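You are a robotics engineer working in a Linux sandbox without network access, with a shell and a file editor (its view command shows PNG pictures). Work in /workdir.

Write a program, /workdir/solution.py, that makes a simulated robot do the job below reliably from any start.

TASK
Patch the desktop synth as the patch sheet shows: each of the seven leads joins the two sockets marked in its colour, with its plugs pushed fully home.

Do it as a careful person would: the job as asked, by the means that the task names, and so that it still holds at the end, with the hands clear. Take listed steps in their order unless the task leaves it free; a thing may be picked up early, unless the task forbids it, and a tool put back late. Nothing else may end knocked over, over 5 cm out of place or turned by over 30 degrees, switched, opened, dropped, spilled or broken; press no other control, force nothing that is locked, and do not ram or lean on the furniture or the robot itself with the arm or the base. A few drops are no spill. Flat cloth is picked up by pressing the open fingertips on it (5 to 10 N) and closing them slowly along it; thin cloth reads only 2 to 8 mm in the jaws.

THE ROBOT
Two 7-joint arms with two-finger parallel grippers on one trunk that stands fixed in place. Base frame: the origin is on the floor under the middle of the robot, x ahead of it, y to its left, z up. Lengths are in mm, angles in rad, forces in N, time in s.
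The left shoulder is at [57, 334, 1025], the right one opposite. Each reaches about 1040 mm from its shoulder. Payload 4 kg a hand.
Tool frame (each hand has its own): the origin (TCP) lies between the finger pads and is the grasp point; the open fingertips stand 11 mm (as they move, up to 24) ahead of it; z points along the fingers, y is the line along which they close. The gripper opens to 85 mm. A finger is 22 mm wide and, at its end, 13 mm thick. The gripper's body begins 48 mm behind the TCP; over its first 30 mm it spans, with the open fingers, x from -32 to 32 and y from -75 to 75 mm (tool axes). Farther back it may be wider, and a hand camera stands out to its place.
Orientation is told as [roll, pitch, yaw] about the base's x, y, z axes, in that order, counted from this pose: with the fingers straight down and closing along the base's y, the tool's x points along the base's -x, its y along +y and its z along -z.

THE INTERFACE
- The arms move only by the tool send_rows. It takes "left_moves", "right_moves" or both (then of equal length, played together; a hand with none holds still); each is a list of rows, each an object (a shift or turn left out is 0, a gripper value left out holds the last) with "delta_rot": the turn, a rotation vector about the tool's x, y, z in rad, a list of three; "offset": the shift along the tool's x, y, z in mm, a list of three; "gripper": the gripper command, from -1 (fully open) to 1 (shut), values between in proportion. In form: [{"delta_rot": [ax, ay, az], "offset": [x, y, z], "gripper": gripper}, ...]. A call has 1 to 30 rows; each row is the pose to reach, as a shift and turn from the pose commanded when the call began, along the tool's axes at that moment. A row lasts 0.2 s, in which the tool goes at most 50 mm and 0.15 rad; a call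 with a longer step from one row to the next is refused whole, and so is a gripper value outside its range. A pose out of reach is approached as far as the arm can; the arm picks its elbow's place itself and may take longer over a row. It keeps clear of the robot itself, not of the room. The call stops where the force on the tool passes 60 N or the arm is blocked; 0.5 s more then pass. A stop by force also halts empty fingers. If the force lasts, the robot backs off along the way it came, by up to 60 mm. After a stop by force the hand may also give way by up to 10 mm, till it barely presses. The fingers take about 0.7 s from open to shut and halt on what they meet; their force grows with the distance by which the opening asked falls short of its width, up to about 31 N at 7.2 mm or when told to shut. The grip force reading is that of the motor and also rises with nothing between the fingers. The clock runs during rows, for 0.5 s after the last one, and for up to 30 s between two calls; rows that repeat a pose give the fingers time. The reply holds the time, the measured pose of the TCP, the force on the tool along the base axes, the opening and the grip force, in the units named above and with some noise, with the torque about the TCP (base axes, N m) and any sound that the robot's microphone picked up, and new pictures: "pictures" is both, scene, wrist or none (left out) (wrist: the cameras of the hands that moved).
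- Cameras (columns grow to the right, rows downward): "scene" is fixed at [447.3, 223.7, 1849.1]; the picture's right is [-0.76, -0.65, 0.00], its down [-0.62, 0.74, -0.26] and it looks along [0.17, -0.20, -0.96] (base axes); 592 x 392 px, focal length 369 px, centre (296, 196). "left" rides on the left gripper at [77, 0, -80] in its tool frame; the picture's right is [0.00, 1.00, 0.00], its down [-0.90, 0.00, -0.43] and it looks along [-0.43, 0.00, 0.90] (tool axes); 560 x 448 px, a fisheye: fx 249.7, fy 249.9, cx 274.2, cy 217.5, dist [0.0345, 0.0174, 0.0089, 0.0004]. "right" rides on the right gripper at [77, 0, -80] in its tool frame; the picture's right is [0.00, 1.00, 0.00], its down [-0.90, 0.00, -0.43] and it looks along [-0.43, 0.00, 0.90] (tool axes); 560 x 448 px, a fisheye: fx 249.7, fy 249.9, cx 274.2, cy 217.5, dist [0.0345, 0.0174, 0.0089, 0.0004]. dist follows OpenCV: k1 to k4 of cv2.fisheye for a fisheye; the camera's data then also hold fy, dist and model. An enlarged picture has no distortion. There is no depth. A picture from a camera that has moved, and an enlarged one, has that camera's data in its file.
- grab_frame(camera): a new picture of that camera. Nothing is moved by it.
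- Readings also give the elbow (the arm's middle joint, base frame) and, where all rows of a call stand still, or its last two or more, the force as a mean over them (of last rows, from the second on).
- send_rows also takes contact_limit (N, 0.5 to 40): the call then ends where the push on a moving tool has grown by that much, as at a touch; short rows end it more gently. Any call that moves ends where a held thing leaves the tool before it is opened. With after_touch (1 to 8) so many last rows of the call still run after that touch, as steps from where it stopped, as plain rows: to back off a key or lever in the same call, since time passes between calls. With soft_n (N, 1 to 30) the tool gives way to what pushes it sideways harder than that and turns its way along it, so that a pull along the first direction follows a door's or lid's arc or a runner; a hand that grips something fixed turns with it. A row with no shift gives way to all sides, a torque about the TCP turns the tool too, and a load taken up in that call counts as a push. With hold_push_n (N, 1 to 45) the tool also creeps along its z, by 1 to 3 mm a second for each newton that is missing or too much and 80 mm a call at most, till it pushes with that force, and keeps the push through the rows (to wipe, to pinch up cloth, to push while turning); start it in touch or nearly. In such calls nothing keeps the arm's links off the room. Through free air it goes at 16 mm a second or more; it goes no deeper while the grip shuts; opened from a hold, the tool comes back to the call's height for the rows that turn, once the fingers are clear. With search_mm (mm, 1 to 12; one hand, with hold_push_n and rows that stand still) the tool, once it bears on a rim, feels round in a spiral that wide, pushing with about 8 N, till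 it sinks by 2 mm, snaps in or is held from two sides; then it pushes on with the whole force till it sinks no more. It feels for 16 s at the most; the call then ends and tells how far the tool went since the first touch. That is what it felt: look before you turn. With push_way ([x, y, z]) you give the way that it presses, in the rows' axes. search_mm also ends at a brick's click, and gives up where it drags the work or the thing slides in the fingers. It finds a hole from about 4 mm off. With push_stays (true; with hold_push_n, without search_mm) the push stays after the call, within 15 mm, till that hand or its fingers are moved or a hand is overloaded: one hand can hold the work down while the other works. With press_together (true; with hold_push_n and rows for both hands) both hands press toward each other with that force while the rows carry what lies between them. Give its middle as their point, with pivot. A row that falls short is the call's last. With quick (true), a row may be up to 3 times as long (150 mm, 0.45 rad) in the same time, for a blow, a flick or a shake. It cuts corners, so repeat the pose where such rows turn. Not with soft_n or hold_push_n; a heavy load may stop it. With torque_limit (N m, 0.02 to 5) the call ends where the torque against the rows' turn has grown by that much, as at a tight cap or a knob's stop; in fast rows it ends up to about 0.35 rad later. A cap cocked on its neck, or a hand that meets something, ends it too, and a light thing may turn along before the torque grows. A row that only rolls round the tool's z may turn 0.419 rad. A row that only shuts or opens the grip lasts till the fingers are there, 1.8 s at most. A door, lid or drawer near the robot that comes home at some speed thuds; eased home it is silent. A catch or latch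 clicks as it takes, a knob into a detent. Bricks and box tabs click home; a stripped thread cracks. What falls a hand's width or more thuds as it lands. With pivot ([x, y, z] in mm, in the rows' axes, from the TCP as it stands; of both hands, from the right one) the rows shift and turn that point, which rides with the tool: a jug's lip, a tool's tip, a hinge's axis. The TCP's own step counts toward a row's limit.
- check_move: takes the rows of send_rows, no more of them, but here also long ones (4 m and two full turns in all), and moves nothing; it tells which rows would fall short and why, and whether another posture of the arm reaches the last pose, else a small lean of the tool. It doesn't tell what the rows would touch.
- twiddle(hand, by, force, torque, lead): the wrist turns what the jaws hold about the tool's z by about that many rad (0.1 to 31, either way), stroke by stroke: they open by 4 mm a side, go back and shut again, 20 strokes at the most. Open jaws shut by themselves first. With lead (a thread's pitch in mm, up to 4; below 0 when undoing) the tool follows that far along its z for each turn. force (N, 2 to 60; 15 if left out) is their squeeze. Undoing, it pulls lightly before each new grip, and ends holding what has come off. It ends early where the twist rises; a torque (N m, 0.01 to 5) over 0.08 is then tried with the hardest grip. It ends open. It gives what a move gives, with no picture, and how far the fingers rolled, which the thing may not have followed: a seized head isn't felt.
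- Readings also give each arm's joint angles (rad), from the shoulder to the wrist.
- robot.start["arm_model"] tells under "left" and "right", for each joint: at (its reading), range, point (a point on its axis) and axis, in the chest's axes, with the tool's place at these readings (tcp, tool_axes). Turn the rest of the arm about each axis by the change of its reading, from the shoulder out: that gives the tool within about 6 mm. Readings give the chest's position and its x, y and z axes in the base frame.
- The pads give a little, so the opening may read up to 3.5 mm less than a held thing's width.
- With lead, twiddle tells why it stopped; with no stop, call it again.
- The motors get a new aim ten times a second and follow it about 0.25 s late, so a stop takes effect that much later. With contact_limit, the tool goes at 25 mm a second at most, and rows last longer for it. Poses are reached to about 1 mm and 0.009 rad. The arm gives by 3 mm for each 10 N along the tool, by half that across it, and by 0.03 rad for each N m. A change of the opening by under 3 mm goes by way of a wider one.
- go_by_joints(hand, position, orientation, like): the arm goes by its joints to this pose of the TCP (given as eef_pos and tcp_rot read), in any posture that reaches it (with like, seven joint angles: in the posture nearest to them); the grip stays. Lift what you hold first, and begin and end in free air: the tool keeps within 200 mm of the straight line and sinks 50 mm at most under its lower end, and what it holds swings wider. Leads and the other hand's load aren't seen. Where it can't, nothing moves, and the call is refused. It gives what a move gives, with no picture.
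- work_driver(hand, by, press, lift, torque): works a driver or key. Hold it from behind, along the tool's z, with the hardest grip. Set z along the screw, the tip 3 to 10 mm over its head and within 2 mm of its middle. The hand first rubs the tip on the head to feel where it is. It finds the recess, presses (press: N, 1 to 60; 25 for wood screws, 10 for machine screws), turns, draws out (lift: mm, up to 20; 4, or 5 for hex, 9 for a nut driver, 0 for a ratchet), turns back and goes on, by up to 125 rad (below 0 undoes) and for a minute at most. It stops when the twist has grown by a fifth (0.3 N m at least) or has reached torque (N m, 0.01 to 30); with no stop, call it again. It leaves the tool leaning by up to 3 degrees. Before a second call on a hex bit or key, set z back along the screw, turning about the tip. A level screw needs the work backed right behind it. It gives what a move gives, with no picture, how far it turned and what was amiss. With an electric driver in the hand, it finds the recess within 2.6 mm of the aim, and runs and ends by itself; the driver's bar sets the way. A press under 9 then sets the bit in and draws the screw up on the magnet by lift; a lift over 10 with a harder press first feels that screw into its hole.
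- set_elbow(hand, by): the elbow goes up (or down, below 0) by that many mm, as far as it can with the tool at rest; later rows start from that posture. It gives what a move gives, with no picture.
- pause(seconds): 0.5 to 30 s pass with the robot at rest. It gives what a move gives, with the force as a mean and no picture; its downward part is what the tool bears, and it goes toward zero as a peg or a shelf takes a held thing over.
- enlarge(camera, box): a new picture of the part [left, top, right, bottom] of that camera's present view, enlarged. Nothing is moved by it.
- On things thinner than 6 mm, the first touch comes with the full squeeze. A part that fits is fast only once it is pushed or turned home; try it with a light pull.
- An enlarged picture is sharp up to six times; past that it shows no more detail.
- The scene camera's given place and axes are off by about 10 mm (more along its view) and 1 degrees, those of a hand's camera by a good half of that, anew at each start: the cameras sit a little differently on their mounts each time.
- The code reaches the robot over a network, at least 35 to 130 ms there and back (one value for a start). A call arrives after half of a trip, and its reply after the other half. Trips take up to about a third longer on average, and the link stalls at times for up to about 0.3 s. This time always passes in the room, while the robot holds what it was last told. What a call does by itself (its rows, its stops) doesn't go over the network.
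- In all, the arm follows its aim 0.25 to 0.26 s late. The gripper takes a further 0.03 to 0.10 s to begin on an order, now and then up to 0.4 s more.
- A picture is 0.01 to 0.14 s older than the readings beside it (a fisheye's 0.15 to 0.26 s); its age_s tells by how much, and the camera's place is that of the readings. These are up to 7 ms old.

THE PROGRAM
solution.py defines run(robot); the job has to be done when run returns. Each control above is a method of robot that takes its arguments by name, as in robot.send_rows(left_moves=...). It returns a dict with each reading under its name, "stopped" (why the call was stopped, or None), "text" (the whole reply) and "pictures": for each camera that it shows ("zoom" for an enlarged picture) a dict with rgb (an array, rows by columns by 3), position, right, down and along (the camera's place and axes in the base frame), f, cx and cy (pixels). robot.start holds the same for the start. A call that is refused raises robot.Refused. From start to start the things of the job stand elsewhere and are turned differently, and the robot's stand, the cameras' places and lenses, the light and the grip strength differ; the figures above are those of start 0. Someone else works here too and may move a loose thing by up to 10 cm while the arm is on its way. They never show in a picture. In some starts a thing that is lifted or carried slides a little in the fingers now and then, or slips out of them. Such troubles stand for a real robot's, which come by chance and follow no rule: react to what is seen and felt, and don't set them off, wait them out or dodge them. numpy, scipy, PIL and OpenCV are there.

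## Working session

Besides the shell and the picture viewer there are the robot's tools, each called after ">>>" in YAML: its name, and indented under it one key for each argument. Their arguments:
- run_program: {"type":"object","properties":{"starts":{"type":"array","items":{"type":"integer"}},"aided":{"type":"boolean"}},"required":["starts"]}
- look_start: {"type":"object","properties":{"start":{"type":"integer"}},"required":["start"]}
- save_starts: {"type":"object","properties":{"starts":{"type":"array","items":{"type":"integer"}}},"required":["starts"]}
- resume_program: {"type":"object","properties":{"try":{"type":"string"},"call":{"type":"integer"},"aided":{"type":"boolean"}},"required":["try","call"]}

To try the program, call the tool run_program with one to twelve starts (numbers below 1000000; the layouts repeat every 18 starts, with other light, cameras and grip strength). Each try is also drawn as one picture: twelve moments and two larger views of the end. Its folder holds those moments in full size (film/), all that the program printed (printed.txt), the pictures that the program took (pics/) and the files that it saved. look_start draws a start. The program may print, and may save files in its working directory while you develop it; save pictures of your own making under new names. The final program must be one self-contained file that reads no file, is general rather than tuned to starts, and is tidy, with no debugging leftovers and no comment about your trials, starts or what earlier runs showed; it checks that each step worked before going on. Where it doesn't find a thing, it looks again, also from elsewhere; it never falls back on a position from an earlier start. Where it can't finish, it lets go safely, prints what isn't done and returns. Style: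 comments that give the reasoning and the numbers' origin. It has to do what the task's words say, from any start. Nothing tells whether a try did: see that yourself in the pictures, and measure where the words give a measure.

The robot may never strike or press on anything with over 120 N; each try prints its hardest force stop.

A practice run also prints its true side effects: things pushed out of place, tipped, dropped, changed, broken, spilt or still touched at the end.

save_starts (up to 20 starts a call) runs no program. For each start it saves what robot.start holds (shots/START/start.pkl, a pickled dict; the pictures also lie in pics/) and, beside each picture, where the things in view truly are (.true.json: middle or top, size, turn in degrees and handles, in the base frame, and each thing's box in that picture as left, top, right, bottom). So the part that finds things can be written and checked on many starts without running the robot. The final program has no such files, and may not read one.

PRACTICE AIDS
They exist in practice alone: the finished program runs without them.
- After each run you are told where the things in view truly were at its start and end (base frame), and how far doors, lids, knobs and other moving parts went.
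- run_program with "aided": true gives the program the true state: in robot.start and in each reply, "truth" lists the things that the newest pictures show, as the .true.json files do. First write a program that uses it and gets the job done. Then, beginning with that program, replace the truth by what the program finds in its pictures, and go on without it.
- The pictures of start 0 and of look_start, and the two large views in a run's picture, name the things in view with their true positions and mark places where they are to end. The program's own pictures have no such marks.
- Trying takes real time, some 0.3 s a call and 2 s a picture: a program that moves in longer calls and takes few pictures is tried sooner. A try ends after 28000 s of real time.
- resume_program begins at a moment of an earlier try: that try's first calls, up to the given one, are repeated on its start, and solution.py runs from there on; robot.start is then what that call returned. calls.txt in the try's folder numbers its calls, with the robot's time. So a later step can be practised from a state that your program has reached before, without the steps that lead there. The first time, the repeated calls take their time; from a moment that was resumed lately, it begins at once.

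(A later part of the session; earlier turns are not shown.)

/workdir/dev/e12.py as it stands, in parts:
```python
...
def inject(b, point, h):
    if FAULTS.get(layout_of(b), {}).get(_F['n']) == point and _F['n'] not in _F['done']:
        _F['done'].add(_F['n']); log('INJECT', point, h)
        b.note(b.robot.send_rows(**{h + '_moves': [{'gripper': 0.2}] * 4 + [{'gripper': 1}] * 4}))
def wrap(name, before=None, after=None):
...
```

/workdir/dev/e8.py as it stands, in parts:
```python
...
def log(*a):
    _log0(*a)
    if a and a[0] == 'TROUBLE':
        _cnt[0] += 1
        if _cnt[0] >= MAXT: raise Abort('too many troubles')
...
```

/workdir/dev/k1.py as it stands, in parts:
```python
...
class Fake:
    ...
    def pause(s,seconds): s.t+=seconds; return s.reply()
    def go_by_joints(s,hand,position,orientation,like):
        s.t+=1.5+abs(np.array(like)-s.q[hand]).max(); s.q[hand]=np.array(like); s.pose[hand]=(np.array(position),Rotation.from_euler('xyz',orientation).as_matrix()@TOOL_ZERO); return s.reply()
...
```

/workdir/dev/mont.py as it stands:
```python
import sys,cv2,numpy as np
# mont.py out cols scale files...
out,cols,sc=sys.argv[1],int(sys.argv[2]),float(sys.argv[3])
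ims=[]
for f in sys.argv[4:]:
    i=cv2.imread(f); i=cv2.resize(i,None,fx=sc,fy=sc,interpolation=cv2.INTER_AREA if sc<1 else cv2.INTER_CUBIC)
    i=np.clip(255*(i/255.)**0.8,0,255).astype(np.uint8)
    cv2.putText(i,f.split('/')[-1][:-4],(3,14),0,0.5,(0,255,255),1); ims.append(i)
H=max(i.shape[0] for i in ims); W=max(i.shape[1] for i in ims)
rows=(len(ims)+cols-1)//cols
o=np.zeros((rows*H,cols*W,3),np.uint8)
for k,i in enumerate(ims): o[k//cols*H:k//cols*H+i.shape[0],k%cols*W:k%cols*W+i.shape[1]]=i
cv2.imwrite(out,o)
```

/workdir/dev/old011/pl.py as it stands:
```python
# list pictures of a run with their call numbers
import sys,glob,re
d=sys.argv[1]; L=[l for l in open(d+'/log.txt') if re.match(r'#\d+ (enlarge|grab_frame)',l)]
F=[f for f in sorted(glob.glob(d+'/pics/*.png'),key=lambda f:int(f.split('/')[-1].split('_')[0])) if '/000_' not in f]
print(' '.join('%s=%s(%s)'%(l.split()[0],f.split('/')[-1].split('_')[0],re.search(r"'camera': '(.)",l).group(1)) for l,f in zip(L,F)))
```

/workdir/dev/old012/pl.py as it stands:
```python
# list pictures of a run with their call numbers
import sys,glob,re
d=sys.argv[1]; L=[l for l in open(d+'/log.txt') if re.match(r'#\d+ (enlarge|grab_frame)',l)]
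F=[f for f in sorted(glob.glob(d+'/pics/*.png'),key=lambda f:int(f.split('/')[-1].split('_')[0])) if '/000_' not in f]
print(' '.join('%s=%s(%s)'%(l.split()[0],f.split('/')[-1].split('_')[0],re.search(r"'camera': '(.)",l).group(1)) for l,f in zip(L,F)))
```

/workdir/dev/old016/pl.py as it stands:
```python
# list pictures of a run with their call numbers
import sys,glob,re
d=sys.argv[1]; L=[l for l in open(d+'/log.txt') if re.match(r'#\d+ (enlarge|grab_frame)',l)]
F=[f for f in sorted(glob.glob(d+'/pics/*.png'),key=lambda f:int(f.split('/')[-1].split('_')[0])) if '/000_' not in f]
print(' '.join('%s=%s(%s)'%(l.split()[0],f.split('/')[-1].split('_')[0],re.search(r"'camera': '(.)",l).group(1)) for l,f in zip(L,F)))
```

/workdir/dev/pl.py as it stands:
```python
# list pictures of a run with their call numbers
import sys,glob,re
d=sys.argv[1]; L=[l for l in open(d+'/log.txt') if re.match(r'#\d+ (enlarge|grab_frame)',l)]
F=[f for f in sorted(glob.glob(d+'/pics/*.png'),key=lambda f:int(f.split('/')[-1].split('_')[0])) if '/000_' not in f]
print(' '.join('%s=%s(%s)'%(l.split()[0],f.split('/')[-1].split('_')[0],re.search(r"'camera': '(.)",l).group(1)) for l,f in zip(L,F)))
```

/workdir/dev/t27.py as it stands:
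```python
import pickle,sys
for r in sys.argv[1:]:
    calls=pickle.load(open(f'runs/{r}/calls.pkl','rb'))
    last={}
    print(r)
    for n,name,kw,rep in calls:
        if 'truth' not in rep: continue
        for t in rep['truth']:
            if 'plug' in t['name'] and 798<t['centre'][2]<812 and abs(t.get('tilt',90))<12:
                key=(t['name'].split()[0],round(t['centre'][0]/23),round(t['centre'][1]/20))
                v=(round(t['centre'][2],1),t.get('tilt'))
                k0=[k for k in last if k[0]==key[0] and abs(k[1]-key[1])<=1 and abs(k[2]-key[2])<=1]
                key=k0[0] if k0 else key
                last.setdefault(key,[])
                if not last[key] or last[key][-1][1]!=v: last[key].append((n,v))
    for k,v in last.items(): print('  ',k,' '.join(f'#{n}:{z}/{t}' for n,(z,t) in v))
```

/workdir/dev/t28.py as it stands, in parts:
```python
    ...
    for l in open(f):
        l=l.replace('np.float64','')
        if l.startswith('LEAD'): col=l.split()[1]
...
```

```bash
cd /workdir; grep -E "^(synth|  wall)" runs/019_start184/log.txt | cut -c1-100; awk '/^LEAD orange/{f=1} f' runs/019_start184/log.txt | sed 's/np.float64//g; s/send_rows/rows/; s/go_by_joints/joints/' | grep -v enlarge | head -34 | cut -c1-230;  python dev/pl.py runs/019_start184 | tr '\n' ' ' | tail -c 400
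```

```text
  wall -620.1661599312465
  wall -620.1661599312465
synth [691.723, -96.166, 795.391, -0.019] 0.43 wall -615.1661599312465 {'red': [0, 9], 'yellow': [1,
LEAD orange {'left': 6, 'right': 15} t 1388.8
#732 joints t=1394.0  | l [479.8, 221.9, 1060.7] F[0.8, 0.6, -0.7] w23.6 q[1.27, 0.37, 1.59, 1.79, -0.72, 1.26, -1.86] e[119, 182, 1413] stops so far: 1, the hardest at 60 N
#733 rows t=1395.3  | r [480.1, -318.1, 1060.5] F[0.6, -0.4, -0.3] w85.0 q[1.12, 0.37, 1.68, 1.83, -0.72, 1.26, -1.85] e[140, -194, 1413] stops so far: 1, the hardest at 60 N
#734 joints t=1398.6  | r [632.5, -130.6, 1001.0] F[0.5, 0.1, -0.1] w85.0 q[0.7, 0.62, 0.72, 1.29, -0.55, 1.15, -2.56] e[253, -174, 1365] stops so far: 1, the hardest at 60 N
  synth check right 0.37 4 [0.713, 1.016, 0.0, 0.0] 1.3
#736 joints t=1402.0  | r [621.1, -485.5, 962.5] F[-0.1, 0.3, 0.9] w85.0 q[-0.08, 0.67, 0.41, 1.21, -0.31, 1.24, -2.56] e[322, -357, 1353] stops so far: 1, the hardest at 60 N
   grasp [592.6, -509.9, 765.4] right 0 [0.02, 0.01, 8.06, 0.41, 0.0, 0.15, 0.0, 0.0]
   grasp [592.6, -509.9, 765.4] right 180 [0.1, 0.01, 8.06, 0.41, 0.45, 0.15, 0.0, 0.0]
   grasp [610.2, -536.1, 765.4] right 0 [0.45, 0.28, 8.22, 0.44, 0.0, 0.28, 0.0, 0.0]
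   grasp [610.2, -536.1, 765.4] right 180 [0.54, 0.29, 8.22, 0.44, 0.45, 0.28, 0.0, 0.0]
#738 rows t=1403.5  | r [621.1, -485.3, 962.6] F[1.4, 0.7, -0.3] w40.0 q[-0.08, 0.67, 0.41, 1.21, -0.31, 1.24, -2.57] e[321, -357, 1351] stops so far: 1, the hardest at 60 N
#739 joints t=1404.5  | r [592.2, -510.6, 885.2] F[-0.3, -0.3, 0.5] w40.0 q[-0.11, 0.75, 0.41, 1.32, -0.3, 1.13, -2.56] e[346, -367, 1329] stops so far: 1, the hardest at 60 N
  landing 29 [4.4, -4.2, 18.0] 7.83
#741 rows t=1405.8  | r [592.4, -510.2, 885.4] F[1.2, -0.2, 0.0] w29.0 q[-0.11, 0.75, 0.41, 1.32, -0.3, 1.13, -2.57] e[346, -365, 1331] stops so far: 1, the hardest at 60 N
#742 rows t=1408.1  | r [609.8, -536.5, 787.5] F[0.4, 1.2, 0.0] w29.0 q[-0.15, 0.94, 0.42, 1.29, -0.4, 0.99, -2.65] e[395, -386, 1270] stops so far: 1, the hardest at 60 N
#743 rows t=1409.7 {'contact_limit': 8} | r [608.2, -537.9, 777.5] F[-1.1, -0.3, 1.0] w29.0 q[-0.15, 0.95, 0.41, 1.31, -0.41, 0.97, -2.64] e[399, -387, 1266] stops so far: 1, the hardest at 60 N stopped in row 1 (right hand): the 
#744 rows t=1410.4  | r [608.4, -535.8, 777.1] F[-1.2, 0.4, 4.9] w29.4 q[-0.15, 0.95, 0.41, 1.31, -0.41, 0.96, -2.64] e[396, -388, 1266] stops so far: 1, the hardest at 60 N
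#745 rows t=1411.8  | r [608.4, -535.5, 777.1] F[-0.1, -0.1, -0.2] w47.9 q[-0.15, 0.95, 0.41, 1.31, -0.41, 0.96, -2.64] e[402, -387, 1265] stops so far: 1, the hardest at 60 N
   swivel right 2.1 1.5
#746 rows t=1416.7 {'contact_limit': 5} | r [607.7, -537.6, 883.6] F[-0.2, -1.2, 0.8] w47.9 q[-0.13, 0.81, 0.47, 1.22, -0.37, 1.19, -2.69] e[364, -376, 1314] stops so far: 1, the hardest at 60 N
TROUBLE orange the right fingers met something beside the orange plug t 1416.7
#747 pause t=1418.0 {'seconds': 0.8} stops so far: 1, the hardest at 60 N
#748 rows t=1419.2  | r [607.8, -537.6, 883.5] F[-0.2, 0.1, -0.3] w84.8 q[-0.13, 0.82, 0.47, 1.21, -0.36, 1.2, -2.69] e[367, -378, 1306] stops so far: 1, the hardest at 60 N
#749 joints t=1421.8  | r [631.9, -130.6, 1001.9] F[-0.2, 0.3, 0.2] w84.8 q[0.61, 0.59, 0.54, 1.29, -0.43, 1.11, -2.64] e[259, -199, 1372] stops so far: 1, the hardest at 60 N
  synth check right 0.37 4 [-0.2, 2.2, 0.0, 0.0] 2.6
#751 joints t=1425.1  | r [614.0, -485.4, 962.5] F[1.0, -0.6, 0.3] w84.8 q[-0.06, 0.65, 0.44, 1.25, -0.32, 1.23, -2.55] e[317, -350, 1358] stops so far: 1, the hardest at 60 N
   grasp [591.5, -510.5, 765.4] right 0 [0.02, 0.01, 8.16, 0.33, 0.0, 0.15, 0.0, 3.0]
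   grasp [591.5, -510.5, 765.4] right 180 [0.1, 0.02, 8.16, 0.33, 0.45, 0.15, 0.0, 3.0]
   grasp [608.9, -537.8, 765.4] right 0 [0.55, 0.34, 7.97, 0.34, 0.0, 0.25, 0.0, 0.0]
   grasp [608.9, -537.8, 765.4] right 180 [0.64, 0.34, 7.97, 0.34, 0.45, 0.25, 0.0, 0.0]
#753 rows t=1426.7  | r [614.3, -485.0, 962.5] F[0.0, -0.1, -0.2] w40.4 q[-0.06, 0.65, 0.44, 1.25, -0.32, 1.23, -2.55] e[317, -348, 1355] stops so far: 1, the hardest at 60 N
#754 joints t=1428.3  | r [609.1, -537.8, 884.8] F[0.5, -0.1, -0.3] w40.4 q[-0.01, 0.87, 0.76, 1.21, -0.59, 1.27, -2.57] e[386, -339, 1290] stops so far: 1, the hardest at 60 N
  landing 29 [4.3, -4.3, 18.0] 7.09
#756 rows t=1429.6  | r [609.0, -538.1, 885.8] F[0.6, -0.1, -0.6] w28.5 q[-0.01, 0.87, 0.76, 1.21, -0.58, 1.27, -2.57] e[385, -337, 1294] stops so far: 1, the hardest at 60 N
(r) #679=735(r) #687=743(l) #689=745(l) #691=747(l) #693=749(l) #695=751(l) #699=755(r) #718=775(l) #735=792(r) #737=794(r) #740=797(r) #750=807(r) #752=809(r) #755=812(r) #765=823(r) #767=825(r) #770=828(r) #780=838(r) #782=840(r) #785=843(r) #796=854(r) #798=856(r) #801=859(r) #811=870(r) #813=872(r) #816=875(r) #827=886(r) #829=888(r) #832=891(r) #842=901(r) #844=903(r) #847=906(r) #855=915(s) 
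```

```bash
cd /workdir; cat dev/p2_arm.py
```

```text
# --------------------------------------------------------------------------- arm model

# Balls (x, y, z, radius; tool frame) that cover the hand behind the fingertips:
# knuckles, gripper body, cameras and wrist.
HAND_BALLS = np.array([
    [0, 30, -20, 18], [0, -30, -20, 18], [0, 46, -55, 22], [0, -46, -55, 22],
    [0, 0, -78, 38], [0, 0, -118, 44], [0, 0, -160, 46], [0, 0, -205, 46], [0, 0, -255, 48],
    [77, 0, -88, 24], [56, 26, -150, 24], [56, -26, -150, 24]], float)
ARM_RADII = np.array([62.0, 50, 48, 48, 50, 66, 52, 52, 52])     # wrist ... elbow ... upper arm
RADII = np.r_[HAND_BALLS[:, 3], ARM_RADII]


def about(axis, angles):
    """Rotation matrices about a coordinate axis."""
    i, j = (axis + 1) % 3, (axis + 2) % 3
    R = np.tile(np.eye(3), (len(angles), 1, 1))
    R[:, i, i] = R[:, j, j] = np.cos(angles)
    R[:, j, i], R[:, i, j] = np.sin(angles), -np.sin(angles)
    return R


def zyz(R):
    return (np.arctan2(R[..., 1, 2], R[..., 0, 2]), np.arccos(np.clip(R[..., 2, 2], -1, 1)),
            np.arctan2(R[..., 2, 1], -R[..., 2, 0]))


class Arm:
    """The arm as a ball-hinge-ball chain. That is within 20 mm of the real one, which is
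    enough to choose a posture and to keep the links off the room."""

    def __init__(self, model, chest):
        points, axes = np.array(model["point"]), unit(model["axis"])
        R, upright = np.eye(3), []
        for axis, reading in zip(axes, model["at"]):     # undo the readings: the arm stands upright
            upright.append(R @ axis)
            R = R @ turn(-reading * axis)
        self.signs = np.sign([a[2 - i % 2] for i, a in enumerate(upright)])
        self.mount = Rotation.from_matrix(R @ np.array(model["tool_axes"]).T).as_matrix()
        self.limits = np.array(model["range"])
        self.shoulder = points[1] + chest
        self.upper = np.linalg.norm(points[3] - points[1])
        self.fore = np.linalg.norm(points[5] - points[3])
        self.hand = np.linalg.norm(model["tcp"] - points[5])

    def forward(self, q):
        """Elbow, wrist, TCP and tool axes for rows of joint angles."""
        t = (np.atleast_2d(q) * self.signs).T
        R = about(2, t[0]) @ about(1, t[1]) @ about(2, t[2])
        elbow = self.shoulder + self.upper * R[..., 2]
        R = R @ about(1, t[3])
        wrist = elbow + self.fore * R[..., 2]
        R = R @ about(2, t[4]) @ about(1, t[5]) @ about(2, t[6])
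        return elbow, wrist, wrist + self.hand * R[..., 2], R @ self.mount

    def balls(self, q):
        elbow, wrist, p, R = self.forward(q)
        links = [wrist + (elbow - wrist) * k for k in np.linspace(0, 1, 6)]
        links += [elbow + (self.shoulder - elbow) * k for k in (0.2, 0.4, 0.6)]
        hand = p[:, None] + HAND_BALLS[:, :3] @ R.transpose(0, 2, 1)
        return np.concatenate([hand, np.stack(links, 1)], 1)

    def postures(self, p, R):
        """Joint angles that reach a pose, one row for each swivel of the raised elbow."""
        reach = p - self.hand * R[:, 2] - self.shoulder
        d = np.linalg.norm(reach)
        if not 300 < d < self.upper + self.fore - 6:
            return np.zeros((0, 7))
        n = reach / d
        ahead = (d * d + self.upper ** 2 - self.fore ** 2) / (2 * d)
        high = unit(UP - n * n[2])
        swivel = np.radians(np.arange(-80, 81, 5.0))[:, None]
        out = np.cos(swivel) * high + np.sin(swivel) * np.cross(n, high)
        upper = unit(ahead * n + np.sqrt(self.upper ** 2 - ahead ** 2) * out)
        fore = unit(reach - self.upper * upper)
        hinge = unit(np.cross(upper, fore))
        first = np.stack([np.cross(hinge, upper), hinge, upper], -1)
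        bend = np.arccos(np.clip(np.sum(upper * fore, 1), -1, 1))
        rest = (first @ about(1, bend)).transpose(0, 2, 1) @ R @ self.mount.T
        q = np.column_stack([*zyz(first), bend, *zyz(rest)]) * self.signs
        flipped = q * [1, 1, 1, 1, 1, -1, 1] - np.pi * np.sign(q) * [0, 0, 0, 0, 1, 0, 1]
        q = np.concatenate([q, flipped])                 # the wrist can be bent either way
        return q[self.slack(q).min(1) > 0.1]

    def track(self, q, p, R):
        """The postures on a straight move to a pose, for rows of starting postures. The robot
        spends the least joint motion on such a move, so its elbow drifts."""
        _, _, p0, R0 = self.forward(q)
        shift, spin = p - p0, rotvec(R @ R0.transpose(0, 2, 1))
        count = int(3 + np.linalg.norm(shift[0]) / 15 + np.linalg.norm(spin[0]) / 0.1)
        nudges, path = np.vstack([np.zeros(7), 1e-4 * np.eye(7)]), []
        for k in np.arange(1, count + 1) / count:
            _, _, ps, Rs = self.forward((q[:, None] + nudges).reshape(-1, 7))
            E = np.repeat(turn(k * spin) @ R0, 8, 0) @ Rs.transpose(0, 2, 1)
            miss = np.hstack([(np.repeat(p0 + k * shift, 8, 0) - ps) / 1000,
                              (E - E.transpose(0, 2, 1))[:, [2, 0, 1], [1, 2, 0]] / 2]).reshape(-1, 8, 6)
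            J = (miss[:, :1] - miss[:, 1:]) / 1e-4
            q = q + (J @ np.linalg.solve(J.transpose(0, 2, 1) @ J + 1e-5 * np.eye(6), miss[:, 0, :, None]))[..., 0]
            path.append(q)

    def slack(self, q):
        return np.minimum(q - self.limits[:, 0], self.limits[:, 1] - q)

    def strain(self, q):
        """Grows near joint ends, near stretched or lined-up joints, with a twisted upper arm
        and with the wrist bent backward."""
        slack = self.slack(q)
        return (np.sum(2 * np.maximum(0, 0.5 - slack) ** 2 + 30 * np.maximum(0, 0.1 - slack), 1)
                + 4 * np.maximum(0, 0.55 - abs(q[:, 5])) ** 2 + 6 * np.maximum(0, 0.45 - abs(q[:, 1])) ** 2
                + 0.08 * q[:, 2] ** 2 + 0.03 * q[:, 4] ** 2 + 1.5 * (q[:, 5] < 0))


class Room:
    """What the arms have to keep clear of. The first values are cautious stand-ins that
    the survey replaces."""

    def __init__(self):
        self.desk = DESK_GUESS
        self.front = 480.0                 # x of the desk's near edge
        self.walls = [-440.0, 900.0]       # y of the desk's right and left end
        self.synth = None                  # x, y, z, yaw of the socket grid

    def to_synth(self, P):
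        return (P - self.synth[:3]) @ turn(self.synth[3] * UP)

    def box_distance(self, P, box):
        front, back, half, top = box
        x, y, z = np.moveaxis(self.to_synth(P), -1, 0)
        gaps = np.stack([np.maximum(front - x, x - back), abs(y) - half, z - top])
        return np.linalg.norm(np.maximum(gaps, 0), axis=0) + np.minimum(gaps.max(0), 0)

    def distance(self, P):
        x, y, z = np.moveaxis(P, -1, 0)
        gaps = [np.hypot(np.maximum(self.front - x, 0), np.maximum(z - self.desk, 0)),
                y - self.walls[0], self.walls[1] - y]
        if self.synth is not None:
            gaps += [self.box_distance(P, SYNTH_BOX), self.box_distance(P, SHEET_BOX)]
        return np.min(gaps, axis=0)
```

```bash
cd /workdir; P=runs/019_start184/pics; python dev/mont.py v/a.png 3 0.8 $P/042_*.png $P/794_*.png $P/797_*.png; grep -E "scan|mounts" runs/019_start184/log.txt | cut -c1-200
```

```text
  scan yellow [([545.9, 33.5, 747.4], [-0.209, 0.978], 0.83)]
  scan white [([615.4, -389.7, 747.4], [-1.0, 0.0], 1.0), ([615.8, -434.2, 747.4], [-1.0, -0.024], 1.0)]
  scan green [([584.0, -348.6, 747.4], [-1.0, -0.024], 1.0), ([582.8, -304.4, 747.4], [-1.0, -0.024], 1.0)]
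  scan orange [([596.4, -476.8, 747.4], [-0.968, 0.25], 1.0)]
  scan purple [([593.1, 147.0, 747.4], [-0.997, 0.072], 1.0)]
  scan white [([616.3, -432.4, 747.4], [-1.0, 0.0], 1.0), ([615.0, -388.5, 747.4], [-1.0, 0.0], 1.0)]
  scan green [([584.6, -347.7, 747.4], [-1.0, -0.024], 1.0), ([583.9, -303.9, 747.4], [-1.0, -0.024], 1.0)]
  scan orange [([597.7, -477.6, 747.4], [-0.973, 0.232], 1.0), ([586.5, -519.8, 747.4], [-0.973, 0.232], 1.0)]
  scan red [([713.8, 237.6, 747.4], [-0.978, 0.209], 1.0), ([702.9, 194.2, 747.4], [-0.98, 0.197], 0.92)]
  scan yellow [([547.0, 29.8, 747.4], [-0.209, 0.978], 0.94), ([589.9, 38.5, 747.4], [-0.209, 0.978], 0.75)]
  scan green [([585.0, -353.2, 747.4], [-1.0, -0.024], 0.8), ([622.9, -309.2, 747.4], [0.999, -0.036], 0.79)]
  scan purple [([597.5, 186.7, 747.4], [-0.996, 0.084], 1.0), ([594.5, 142.7, 747.4], [-0.996, 0.084], 1.0)]
  scan red [([704.3, 197.1, 747.4], [-0.978, 0.209], 0.99), ([714.3, 239.8, 747.4], [-0.978, 0.209], 0.98)]
  scan yellow [([547.5, 31.6, 747.4], [-0.209, 0.978], 0.98), ([591.2, 41.6, 747.4], [-0.185, 0.983], 0.9)]
  scan blue [([695.0, 357.4, 747.4], [-0.931, -0.364], 1.0), ([711.4, 316.1, 747.4], [-0.927, -0.376], 0.99)]
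  scan purple [([594.7, 144.6, 747.4], [-0.997, 0.078], 1.0), ([598.5, 188.1, 747.4], [-0.998, 0.06], 1.0)]
mounts [([-2.23, 2.13, -10.51, 0.16, 0.19, -0.07], [-0.019, -0.037]), ([0.82, 2.58, -0.18, -0.06, -0.69, -0.37], [0.028, 0.034])][ WARN:0@0.031] global loadsave.cpp:275 findDecoder imread_('runs/019_start184/pics/042_*.png'): can't open/read file: check file path/integrity
Traceback (most recent call last):
  File "/workdir/dev/mont.py", line 6, in <module>
    i=cv2.imread(f); i=cv2.resize(i,None,fx=sc,fy=sc,interpolation=cv2.INTER_AREA if sc<1 else cv2.INTER_CUBIC)
                       ~~~~~~~~~~^^^^^^^^^^^^^^^^^^^^^^^^^^^^^^^^^^^^^^^^^^^^^^^^^^^^^^^^^^^^^^^^^^^^^^^^^^^^^^
cv2.error: OpenCV(4.12.0) /io/opencv/modules/imgproc/src/resize.cpp:4208: error: (-215:Assertion failed) !ssize.empty() in function 'resize'
```

View /workdir/v/a.png

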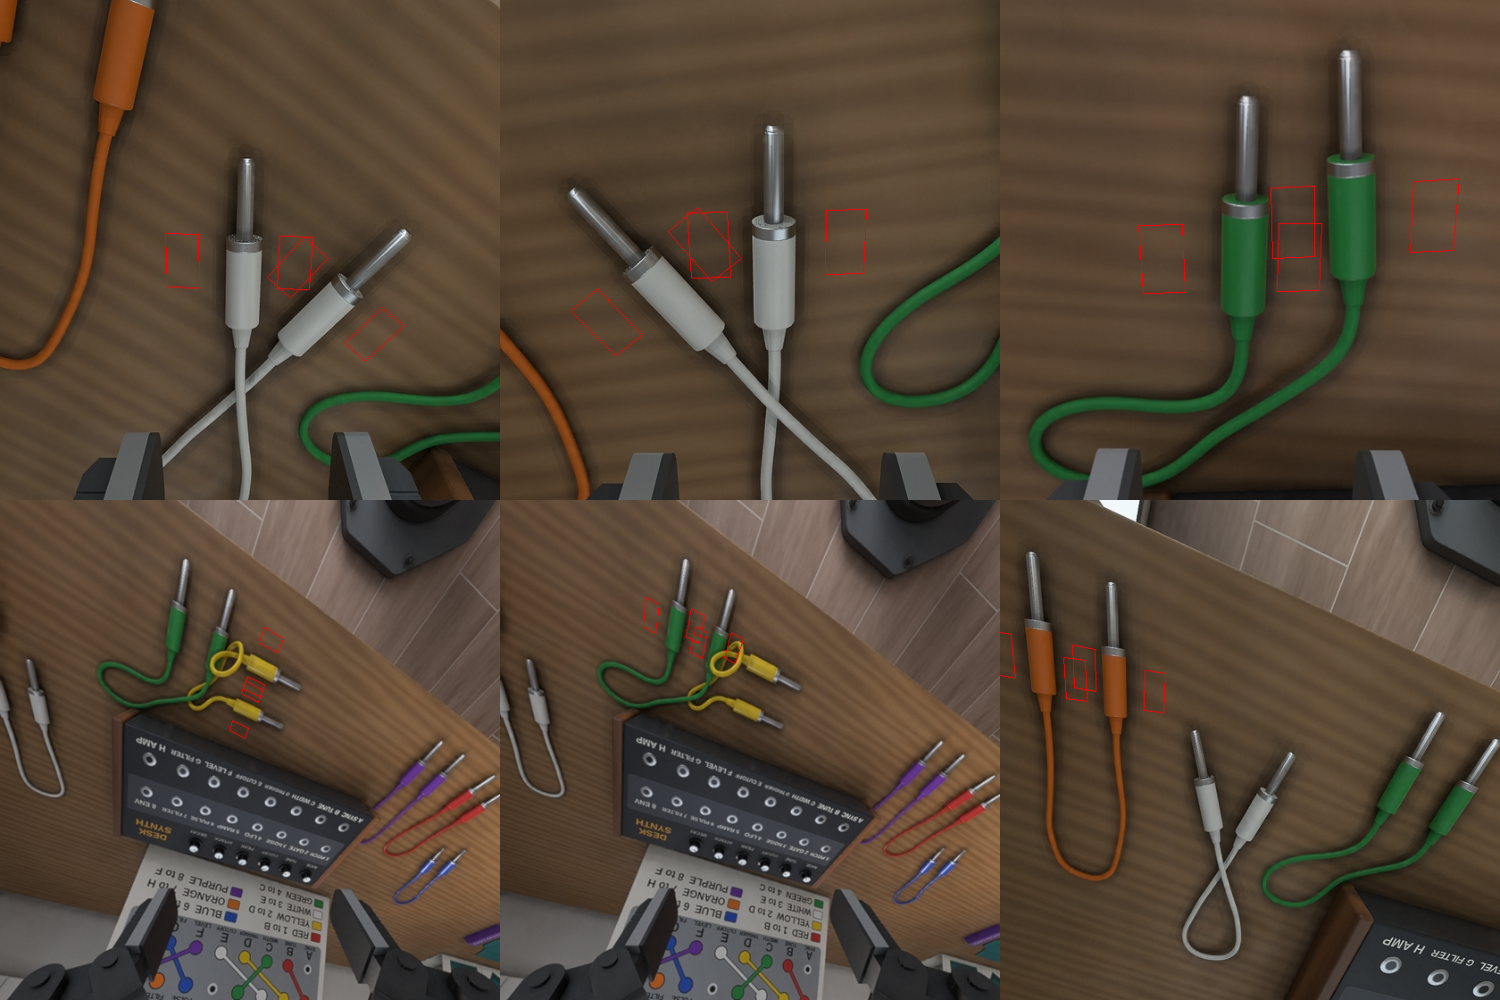

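```bash
cd /workdir; P=runs/019_start184/pics; python dev/mont.py v/b.png 2 0.9 $P/794_*.png $P/797_*.png
```

```text
(no output)
```

View /workdir/v/b.png

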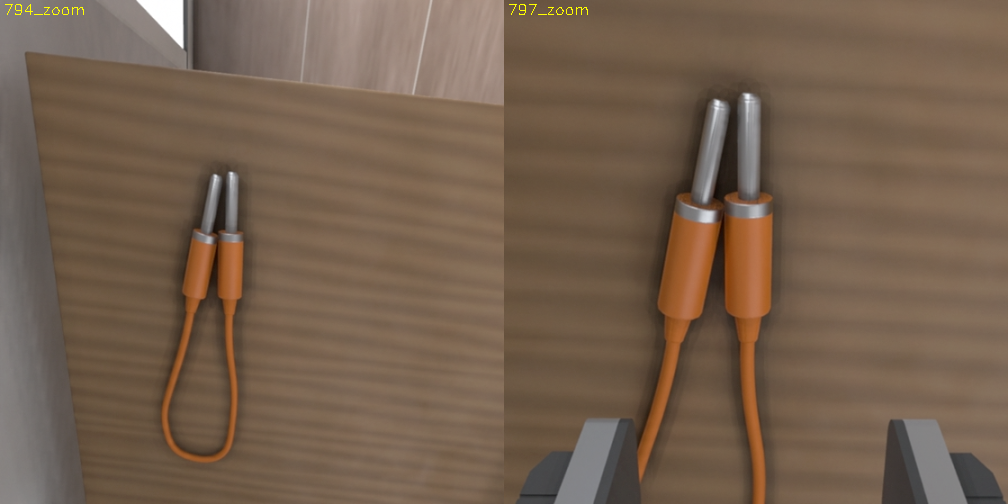

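```bash
cd /workdir; cat > dev/win.sh <<'E'
#!/bin/bash
# win.sh RUN 'start regex' nlines [width]
awk -v p="$2" -v n="$3" '$0 ~ p {f=1} f{print; if(++k>=n*1.6)exit}' runs/$1/log.txt | sed -E 's/ q\[[^]]*\] e\[[^]]*\]//g; s/np.float64//g; s/send_rows/rows/; s/go_by_joints/joints/; s/stops so far[^|]*N//; s/stops so far: [0-9]*//; s/stopped in row ([0-9]*) \((l|r)[a-z]* hand\): the force on the tool changed.*/STOP\1\2/; s/\{.contact_limit.: ([0-9]*)\}/L\1/; s/ t=([0-9]*)\.[0-9]//; s/([0-9][0-9])\.[0-9]/\1/g; s/\), \(\[.*\)\] T/)..] T/' | grep -v -E "enlarge|pause|   grasp|   step|rings" | head -$3 | cut -c1-${4:-170}
E
chmod +x dev/win.sh; dev/win.sh 019_start180 'INJECT second' 48
```

```text
INJECT second right
#476 rows  | r [729, -43, 943] F[-0.1, 0.2, 0.9] w3.7
  in hand right [16, 0.0, 36] 38 -> [([-0.776, -0.004, -0.406], 0.4)..] T[722, -77, 827]/35 T[689, 1, 803]/1
#478 rows L8 | r [727, -42, 869] F[0.5, -1.0, 1.5] w3.7
#479 rows L5 | r [728, -44, 943] F[-0.5, -1.5, 0.6] w3.7
  synth check right 0.22 2 [-0.185, 0.692, 0.0, 0.001] 0.8
TROUBLE green the green plug did not go into its socket t 907
#482 rows L5 | r [704, -72, 939] F[0.8, 3.1, 0.7] w3.7 STOP3r
SNAG STOP3r
#483 rows  | r [728, -46, 943] F[-1.2, -0.2, -0.3] w3.7
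#484 rows L5 | r [727, -45, 950] F[-1.2, -0.5, -3.3] w3.7 STOP2r
SNAG STOP2r
#485 rows  | r [730, -46, 944] F[-0.6, -1.0, 0.0] w3.7
#486 rows L5 | r [703, -48, 956] F[-0.7, -0.3, -2.6] w3.7
#487 rows L5 | r [695, -60, 951] F[1.1, 3.5, -4.2] w3.7 STOP2r
SNAG STOP2r
#488 rows  | r [729, -46, 944] F[0.2, -0.4, 0.5] w3.7
#489 rows L5 | r [715, -67, 946] F[-0.5, 1.3, -3.2] w3.7 STOP2r
SNAG STOP2r
#490 rows  | r [728, -45, 944] F[-0.3, -0.4, -0.1] w3.7
#491 rows L9 | r [697, -74, 938] F[0.3, 3.2, -3.0] w3.7 STOP17r
SNAG stopped in row 17 (right hand): the force on the tool change
#492 rows  | r [729, -46, 943] F[-0.9, -0.2, 0.2] w3.7
#493 rows L9 | r [726, -44, 952] F[-2.1, -0.5, -4.1] w3.7 STOP8r
SNAG STOP8r
#494 rows  | r [729, -44, 944] F[-0.7, -0.9, -0.4] w3.7
#495 rows L9 | r [704, -50, 956] F[-0.8, 1.4, -3.0] w3.7
#496 rows L9 | r [691, -66, 947] F[0.9, 3.6, -3.9] w3.7 STOP13r
SNAG stopped in row 13 (right hand): the force on the tool change
#497 rows  | r [729, -48, 945] F[0.1, -0.4, -0.4] w3.7
#498 rows L9 | r [711, -71, 945] F[0.6, 3.2, -2.6] w3.7 STOP13r
SNAG stopped in row 13 (right hand): the force on the tool change
#499 rows  | r [729, -46, 945] F[-0.5, -1.0, 0.1] w3.7
TROUBLE green STOP13r
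#501 rows L5 | r [703, -72, 941] F[0.4, 2.5, -0.7] w3.7 STOP3r
SNAG STOP3r
#502 rows  | r [730, -48, 946] F[-0.9, -0.7, -0.4] w3.7
#503 rows L5 | r [728, -46, 951] F[-2.1, -0.3, -3.0] w3.7 STOP2r
SNAG STOP2r
#504 rows  | r [731, -47, 948] F[-0.5, 0.7, -2.4] w3.7
#505 rows L5 | r [703, -51, 957] F[-0.9, 2.1, -4.7] w3.7
#506 rows L5 | r [697, -60, 954] F[1.2, 3.9, -4.4] w3.7 STOP2r
SNAG STOP2r
#507 rows  | r [729, -48, 946] F[-0.9, 0.5, -0.1] w3.7
#508 rows L5 | r [717, -67, 947] F[0.9, 1.9, -2.3] w3.7 STOP2r
SNAG STOP2r
#509 rows  | r [729, -47, 946] F[-0.7, -0.5, -1.0] w3.7
#510 rows L9 | r [697, -74, 940] F[1.2, 4.0, -2.1] w3.7 STOP17r
```

```bash
cd /workdir; python dev/t27.py 019_start180 | cut -c1-400; python dev/pl.py runs/019_start180 | tr '\n' ' ' | grep -oE "#(4[5-9][0-9]|5[0-2][0-9])=[0-9]*\(.\)" | tr '\n' ' '; grep -E "standing (yellow|red|white)" runs/019_start180/log.txt | sed 's/np.float64//g' | cut -c1-190
```

```text
019_start180
   ('yellow', 30, -2) #89:809.0/1 #90:806.0/1 #91:803.0/1 #100:803.0/0 #478:803.0/1 #479:803.0/0 #484:803.0/1 #491:803.0/0 #493:803.0/1 #510:803.0/0 #511:803.0/1 #522:804.0/1 #529:804.0/0 #530:804.0/1 #548:804.0/0 #549:804.0/1 #550:804.0/2 #552:804.0/1 #560:804.0/2 #562:804.0/1 #567:804.0/0 #568:804.0/1 #569:804.0/2 #571:804.0/1 #575:804.0/2 #577:804.0/1 #579:805.0/2 #581:805.0/1 #584:805.0/2 #585
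   ('yellow', 32, 2) #111:808.0/1 #112:805.0/0 #113:803.0/0 #222:803.0/1 #297:803.0/0 #482:803.0/2 #483:803.0/0 #487:803.0/2 #488:803.0/1 #491:803.0/2 #492:803.0/1 #496:803.0/2 #497:803.0/1 #498:804.0/2 #499:804.0/1 #501:804.0/2 #502:804.0/1 #506:804.0/2 #507:804.0/1 #510:804.0/2 #511:804.0/1 #515:804.0/2 #516:804.0/1 #517:804.0/2 #518:804.0/1 #520:804.0/2 #521:804.0/1 #525:804.0/2 #526:804.0/1 #5
   ('white', 32, 0) #222:809.0/1 #223:805.0/1 #224:803.0/1 #313:803.0/0 #478:803.0/1 #484:803.0/0 #945:803.0/1 #954:803.0/0
   ('white', 30, -4) #242:808.0/0 #243:804.0/0 #244:803.0/0 #305:803.0/1 #316:803.0/0 #800:803.0/1 #801:803.0/0 #838:803.0/1 #840:803.0/2 #841:803.0/1 #843:803.0/0
   ('red', 30, 2) #385:809.0/1 #386:803.0/1 #395:803.0/0 #462:803.0/1 #481:803.0/0 #928:803.0/1 #941:803.0/0
   ('red', 32, 4) #402:808.0/1 #403:803.0/1 #475:803.0/0
   ('green', 30, 0) #466:808.0/1 #467:805.0/1 #468:803.0/1 #478:803.0/0 #643:803.0/1 #647:803.0/0 #648:803.0/1 #652:803.0/0 #926:808.0/1 #927:805.0/1 #928:803.0/1 #930:803.0/0
   ('blue', 32, -6) #795:808.0/1 #796:804.0/0 #797:803.0/0
   ('blue', 30, -8) #813:810.0/1 #814:808.0/1 #815:805.0/1 #816:803.0/1 #841:803.0/0
   ('green', 32, -2) #945:810.0/1 #946:806.0/1 #947:803.0/1 #951:803.0/0
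#451=499(l) #477=526(r) #480=529(r)   standing red 0.98 [-1.0, 0.0, -1.25] [([-0.1, -0.4, -1.6], 0.83), ([0.1, -0.4, -2.7], 0.82)] T[674, 31, 803]/0 T[716, 75, 803]/0
  standing yellow 1.0 [-0.3, -0.7, 3.3] [([-0.7, -0.4, 3.8], 0.93), ([-0.7, -0.4, 3.8], 0.93)] T[720, 35, 807]/1 T[681, -49, 806]/0
  standing white 0.49 [-0.5, -0.2, -1.6] [([-0.626, -0.281, -0.826], 0.91), ([-0.631, -0.282, -0.818], 0.91)] T[685, -89, 803]/0 T[723, -4, 803]/0
  standing red 0.79 [-0.6, 0.4, -1.5] [([-0.647, -0.316, -0.118], 0.82), ([-0.646, -0.311, -0.149], 0.82)] T[674, 31, 803]/0 T[716, 75, 803]/0
  standing yellow 1.0 [-0.6, -0.2, 2.8] [([-0.8, 0.1, 2.9], 0.93), ([-0.8, 0.1, 2.9], 0.93)] T[720, 35, 807]/1 T[681, -49, 806]/0
  standing white 0.84 [-1.0, 1.0, -3.8] [([-0.732, 0.05, 0.008], 0.57), ([-0.729, 0.048, -0.006], 0.57)] T[685, -89, 803]/0 T[723, -4, 803]/0
  standing yellow 0.46 [1.0, -1.0, -3.0] [([-0.4, 0.2, 2.3], 0.56), ([-1.7, 1.3, -3.6], 0.72)] T[720, 35, 807]/1 T[681, -49, 806]/0
  standing yellow 0.91 [0.03, -0.061, 0.621] [([0.1, -0.2, 1.7], 0.97), ([0.1, -0.2, 1.7], 0.97)] T[720, 35, 807]/1 T[681, -49, 806]/0
  standing red 0.89 [-1.0, -1.0, -3.8] [([-0.7, -1.3, -3.3], 0.93), ([-0.7, -1.3, -3.4], 0.93)] T[671, 30, 803]/0 T[713, 75, 803]/0
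  standing yellow 0.96 [-1.0, -1.0, 1.5] [([-1.6, -1.5, 2.5], 0.85), ([-1.6, -1.5, 2.5], 0.93)] T[717, 34, 807]/1 T[680, -50, 806]/0
  standing white 0.5 [-1.0, -1.0, -3.0] [([-1.429, -0.982, -1.058], 0.69), ([-1.445, -0.97, -1.064], 0.69)] T[684, -89, 803]/0 T[721, -5, 803]/0
  standing red 0.66 [-1.0, -1.0, -3.2] [([-1.9, -1.5, -1.8], 0.67), ([-1.9, -1.4, -1.7], 0.73)] T[671, 30, 803]/0 T[713, 75, 803]/0
  standing yellow 0.91 [-0.8, 0.6, 11.9] [([-1.5, -0.8, 2.2], 0.68), ([-1.4, -0.9, 12.2], 0.68)] T[717, 34, 807]/1 T[680, -50, 806]/0
  standing white 0.49 [-1.0, -1.0, -2.2] [([-1.442, -0.513, -0.233], 0.69), ([-1.452, -0.476, -0.193], 0.69)] T[684, -89, 803]/0 T[721, -5, 803]/0
  standing yellow 0.97 [0.0, 0.067, 0.867] [([-0.587, 0.573, 0.552], 0.63), ([-0.604, 0.59, 0.531], 0.68)] T[717, 34, 807]/1 T[680, -50, 806]/0
```

```bash
cd /workdir; dev/win.sh 019_start184 'INJECT over_work' 40; python dev/pl.py runs/019_start184 | tr '\n' ' ' | grep -oE "#(2[4-9][0-9])=[0-9]*\(.\)" | tr '\n' ' '
```

```text
INJECT over_work left
#239 rows  | l [663, -31, 949] F[-0.9, -2.0, 0.9] w3.7
  in hand left [18, -0.0, 38] 38 -> [([-2.2, -0.0, -1.9], 0.3)..] T[653, -155, 912]/2 T[651, -43, 825]/39
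#241 rows L8 | l [662, -34, 875] F[-2.2, -6.6, 6.4] w3.7
#242 rows L5 | l [664, -25, 941] F[0.3, -0.6, -0.5] w3.7
  synth check left 0.51 4 [0.745, -0.063, 0.0, -0.0] 0.8
TROUBLE green the green plug did not go into its socket t 461
#245 rows L5 | l [584, -22, 976] F[-0.7, 0.5, -0.4] w3.7 | r [579, -163, 976] F[-1.0, -0.7, -0.4] w13
#246 rows  | l [577, 6.2, 980] F[-1.8, -0.1, -0.1] w3.7 | r [570, -96, 1099] F[0.5, 0.3, 0.0] w13  (the readings are from after the stop); the commanded pose is now the m
TROUBLE green stopped in row 9 (left hand): the force on the tool passed its limit at 60 N (the readings are from after the  t 470
#248 rows  | l [575, 16, 980] F[-1.9, -6.1, 12] w3.7 | r [569, -77, 1141] F[1.2, 6.9, -12] w13 
#249 rows  | l [575, 11, 989] F[-0.4, -0.4, 0.3] w85 
#250 rows  | l [558, 50, 1020] F[-0.1, -1.1, -0.1] w85 
#251 joints  | l [634, 136, 1128] F[0.3, -0.5, -0.4] w85 
  hanging left [([555, -74, 891], [-0.167, 0.036, -0.985], 0.72, 0.36)] T[567, -91, 1134]/140 T[554, -89, 843]/39
#254 joints  | l [659, 136, 1228] F[0.0, -0.2, 0.3] w85 
  hanging left [([558, -47, 908], [-0.192, 0.117, -0.974], 0.73, 0.26)..] T[567, -91, 1134]/140 T[554, -73, 842]/34
#257 joints  | l [634, 118, 1058] F[0.0, 0.4, 0.9] w85 
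  hanging left [([548, -124, 811], [0.097, 0.002, -0.995], 0.8, 0.34)..] T[567, -91, 1134]/140 T[553, -70, 842]/34
#260 joints  | l [634, 136, 1198] F[-0.1, -0.2, 0.1] w85 
  hanging left [([551, -130, 794], [-0.149, 0.059, -0.987], 0.82, 0.26)..] T[567, -91, 1134]/140 T[554, -72, 842]/34
#263 joints  | l [659, 117, 1112] F[0.4, 0.2, 0.3] w85 
  hanging left [([557, -27, 908], [-0.023, -0.035, -0.999], 0.72, 0.35)] T[567, -91, 1134]/140 T[554, -72, 842]/34
#266 joints  | l [659, 117, 1203] F[0.4, 0.5, 0.2] w85 
  hanging left [([558, -24, 933], [-0.06, 0.05, -0.997], 0.78, 0.37)..] T[567, -91, 1134]/140 T[554, -72, 842]/34
#269 joints  | l [479, 221, 1060] F[0.3, 0.2, 0.0] w85 
#270 rows  | r [568, -79, 1146] F[0.1, -0.7, -0.1] w13 
#271 rows  | r [563, -450, 1090] F[-0.1, 0.2, 0.0] w13 
#272 rows  | r [655, -448, 840] F[-0.1, 0.1, 0.1] w13 
#273 rows L4 | r [656, -450, 792] F[2.0, -1.2, 2.2] w13  STOP3r
#274 rows  | r [654, -449, 792] F[0.2, -0.4, 0.1] w39 
#275 rows L6 | r [649, -470, 908] F[0.2, -0.2, -0.2] w39 
TROUBLE green no green plug was seen dangling t 522
#277 rows  | r [649, -470, 908] F[0.2, -0.4, -0.2] w84 
#278 joints  | r [639, -140, 1001] F[0.8, 0.2, 0.2] w84 
  synth check right 0.6 12 [0.775, 0.463, 0.0, -0.0] 0.9
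#280 joints  | r [654, -449, 953] F[-0.4, 0.1, 0.3] w84 
#282 rows  | r [654, -449, 953] F[0.0, -0.1, -0.3] w39 
#283 joints  | r [682, -454, 884] F[0.2, 0.3, -0.6] w39 
  landing 36 [0.0, 0.0, 18] 0.03
#240=276(l) #243=279(l) #253=290(l) #256=293(l) #259=296(l) #262=299(l) #265=303(l) #268=306(l) #279=318(r) #281=320(r) #284=323(r) #295=335(l) #298=338(l) 
```

```bash
cd /workdir; dev/win.sh 019_start181 'INJECT over_wait' 75 150 | grep -v "^#.*rows  |.*w13"
```

```text
INJECT over_wait right
#87 rows  | r [708, -174, 943] F[-0.5, 0.9, 0.4] w2.6
  in hand left [17, -0.0, 37] 38 -> [([0.067, -0.046, -0.184], 0.43)..] T[731, -53, 913]/1 T[731, -126, 825]/40
#89 rows L8 | l [723, -41, 868] F[0.1, -2.2, 0.8] w13
#91 rows L7 | l [720, -39, 864] F[-0.7, -0.5, 0.6] w13 STOP7l
  entered -1 0 [-1.0, 2.0, 29] [-0.7, -0.5, 0.6]
#94 rows L7 | l [718, -39, 864] F[-0.1, -0.2, 0.6] w13 STOP7l
  entered -4 0 [-3.2, 2.3, 29] [-0.1, -0.2, 0.6]
#97 rows L7 | l [723, -43, 853] F[-2.2, -0.2, 3.0] w13
  entered 2.5 0 [1.7, -2.0, 18] [-2.2, -0.2, 3.0]
  pushed left yellow 0 [1.9, -0.4, 14] snap True pitch 38 heading -40
#108 rows  | l [722, -43, 833] F[0.1, 0.1, -0.3] w23
#109 rows L7 | l [699, -29, 856] F[-0.3, 0.6, -0.6] w23
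#110 rows L5 | l [655, 12, 957] F[0.1, -0.2, 0.6] w23
#111 rows L5 | r [710, -174, 943] F[0.4, 4.4, -1.0] w2.6
#112 rows  | l [655, 11, 958] F[0.8, -0.3, -0.6] w27
#113 joints  | l [672, -0.7, 987] F[-0.3, -0.1, -0.2] w27
#114 rows L5 | l [709, -33, 876] F[0.3, 0.0, -0.1] w27
  standing yellow 0.97 [-0.75, -1.0, 0.375] [([-0.9, -1.0, -2.8], 0.61)..] T[731, -51, 803]/2 T[731, -126, 825]/40
#116 rows L12 | l [727, -43, 833] F[0.9, 0.4, -0.3] w27
#117 rows L12 | l [726, -45, 836] F[0.9, 0.5, -0.5] w27
#118 rows  | l [725, -46, 836] F[-1.9, -2.2, 1.3] w14
#119 rows L40 | l [728, -46, 896] F[0.2, 0.1, -0.5] w13 heard: pop
#120 rows L5 | l [726, -46, 946] F[0.9, -0.4, 1.2] w13
#121 rows L5 | l [602, -41, 973] F[-0.2, -0.1, -0.2] w13 | r [590, -181, 972] F[-0.7, -0.6, -1.0] w2.6
TROUBLE yellow the right hand fell short of [594. -21. 969.] t 249
TROUBLE yellow stopped in row 2 (left hand): the arm was blocked; the commanded pose is now the measured one t 252
#127 rows  | r [594, -10, 993] F[1.1, 0.6, 0.4] w85 
#128 rows  | r [573, -55, 1013] F[0.6, 0.9, 0.7] w85 
#129 joints  | r [649, -137, 1126] F[-0.9, 0.0, 1.0] w85 
  hanging right [([591, 46, 884], [-0.461, 0.133, -0.877], 0.98, 0.61)..] T[585, 87, 1119]/59 T[581, 45, 870]/28
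  hanging right [([591, 47, 882], [-0.46, 0.132, -0.878], 0.95, 0.8)..] T[585, 87, 1119]/59 T[581, 45, 870]/28
#134 rows  | r [524, -9.7, 976] F[0.0, 0.7, 0.1] w56 
  hanging right [([591, 40, 885], [-0.368, 0.307, -0.877], 1.0, 0.99)..] T[585, 87, 1119]/59 T[581, 45, 870]/28
  hanging right [([591, 40, 885], [-0.368, 0.307, -0.878], 1.0, 0.98)..] T[585, 87, 1119]/59 T[581, 45, 870]/28
  stereo -2.3
#138 rows  | r [583, 30, 897] F[-1.1, 0.7, -0.5] w56 
  hanging right [([589, 40, 887], [-0.377, 0.296, -0.877], 1.0, 0.97)..] T[585, 87, 1119]/59 T[581, 45, 870]/28
  moved [-1.6, 0.9, 0.1] bow -5
#140 rows  | r [583, 30, 897] F[0.8, -0.6, -0.4] w14 
#142 rows L5 | l [726, -47, 945] F[0.5, 0.3, -0.9] w13 | r [709, -177, 942] F[0.1, -0.7, -0.6] w14 
  in hand left [13, 0.0, 40] 28 -> [([0.442, 0.011, -0.336], 0.42)..] T[726, -47, 913]/34 T[718, -171, 913]/2
#144 rows L8 | l [729, -44, 868] F[0.1, -0.6, 0.0] w13 
#146 rows L7 | l [728, -46, 858] F[-0.8, -0.3, -1.1] w13  STOP8l
  entered -1 0 [0.5, -0.3, 25] [-0.8, -0.3, -1.1]
#149 rows L7 | l [725, -43, 857] F[0.4, -0.4, -0.7] w13  STOP8l
  entered -4 0 [-2.6, 2.8, 25] [0.4, -0.4, -0.7]
#153 rows L7 | l [730, -48, 857] F[0.1, -0.9, 0.7] w13  STOP8l
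  entered 2.5 0 [2.8, -2.2, 25] [0.1, -0.9, 0.7]
```

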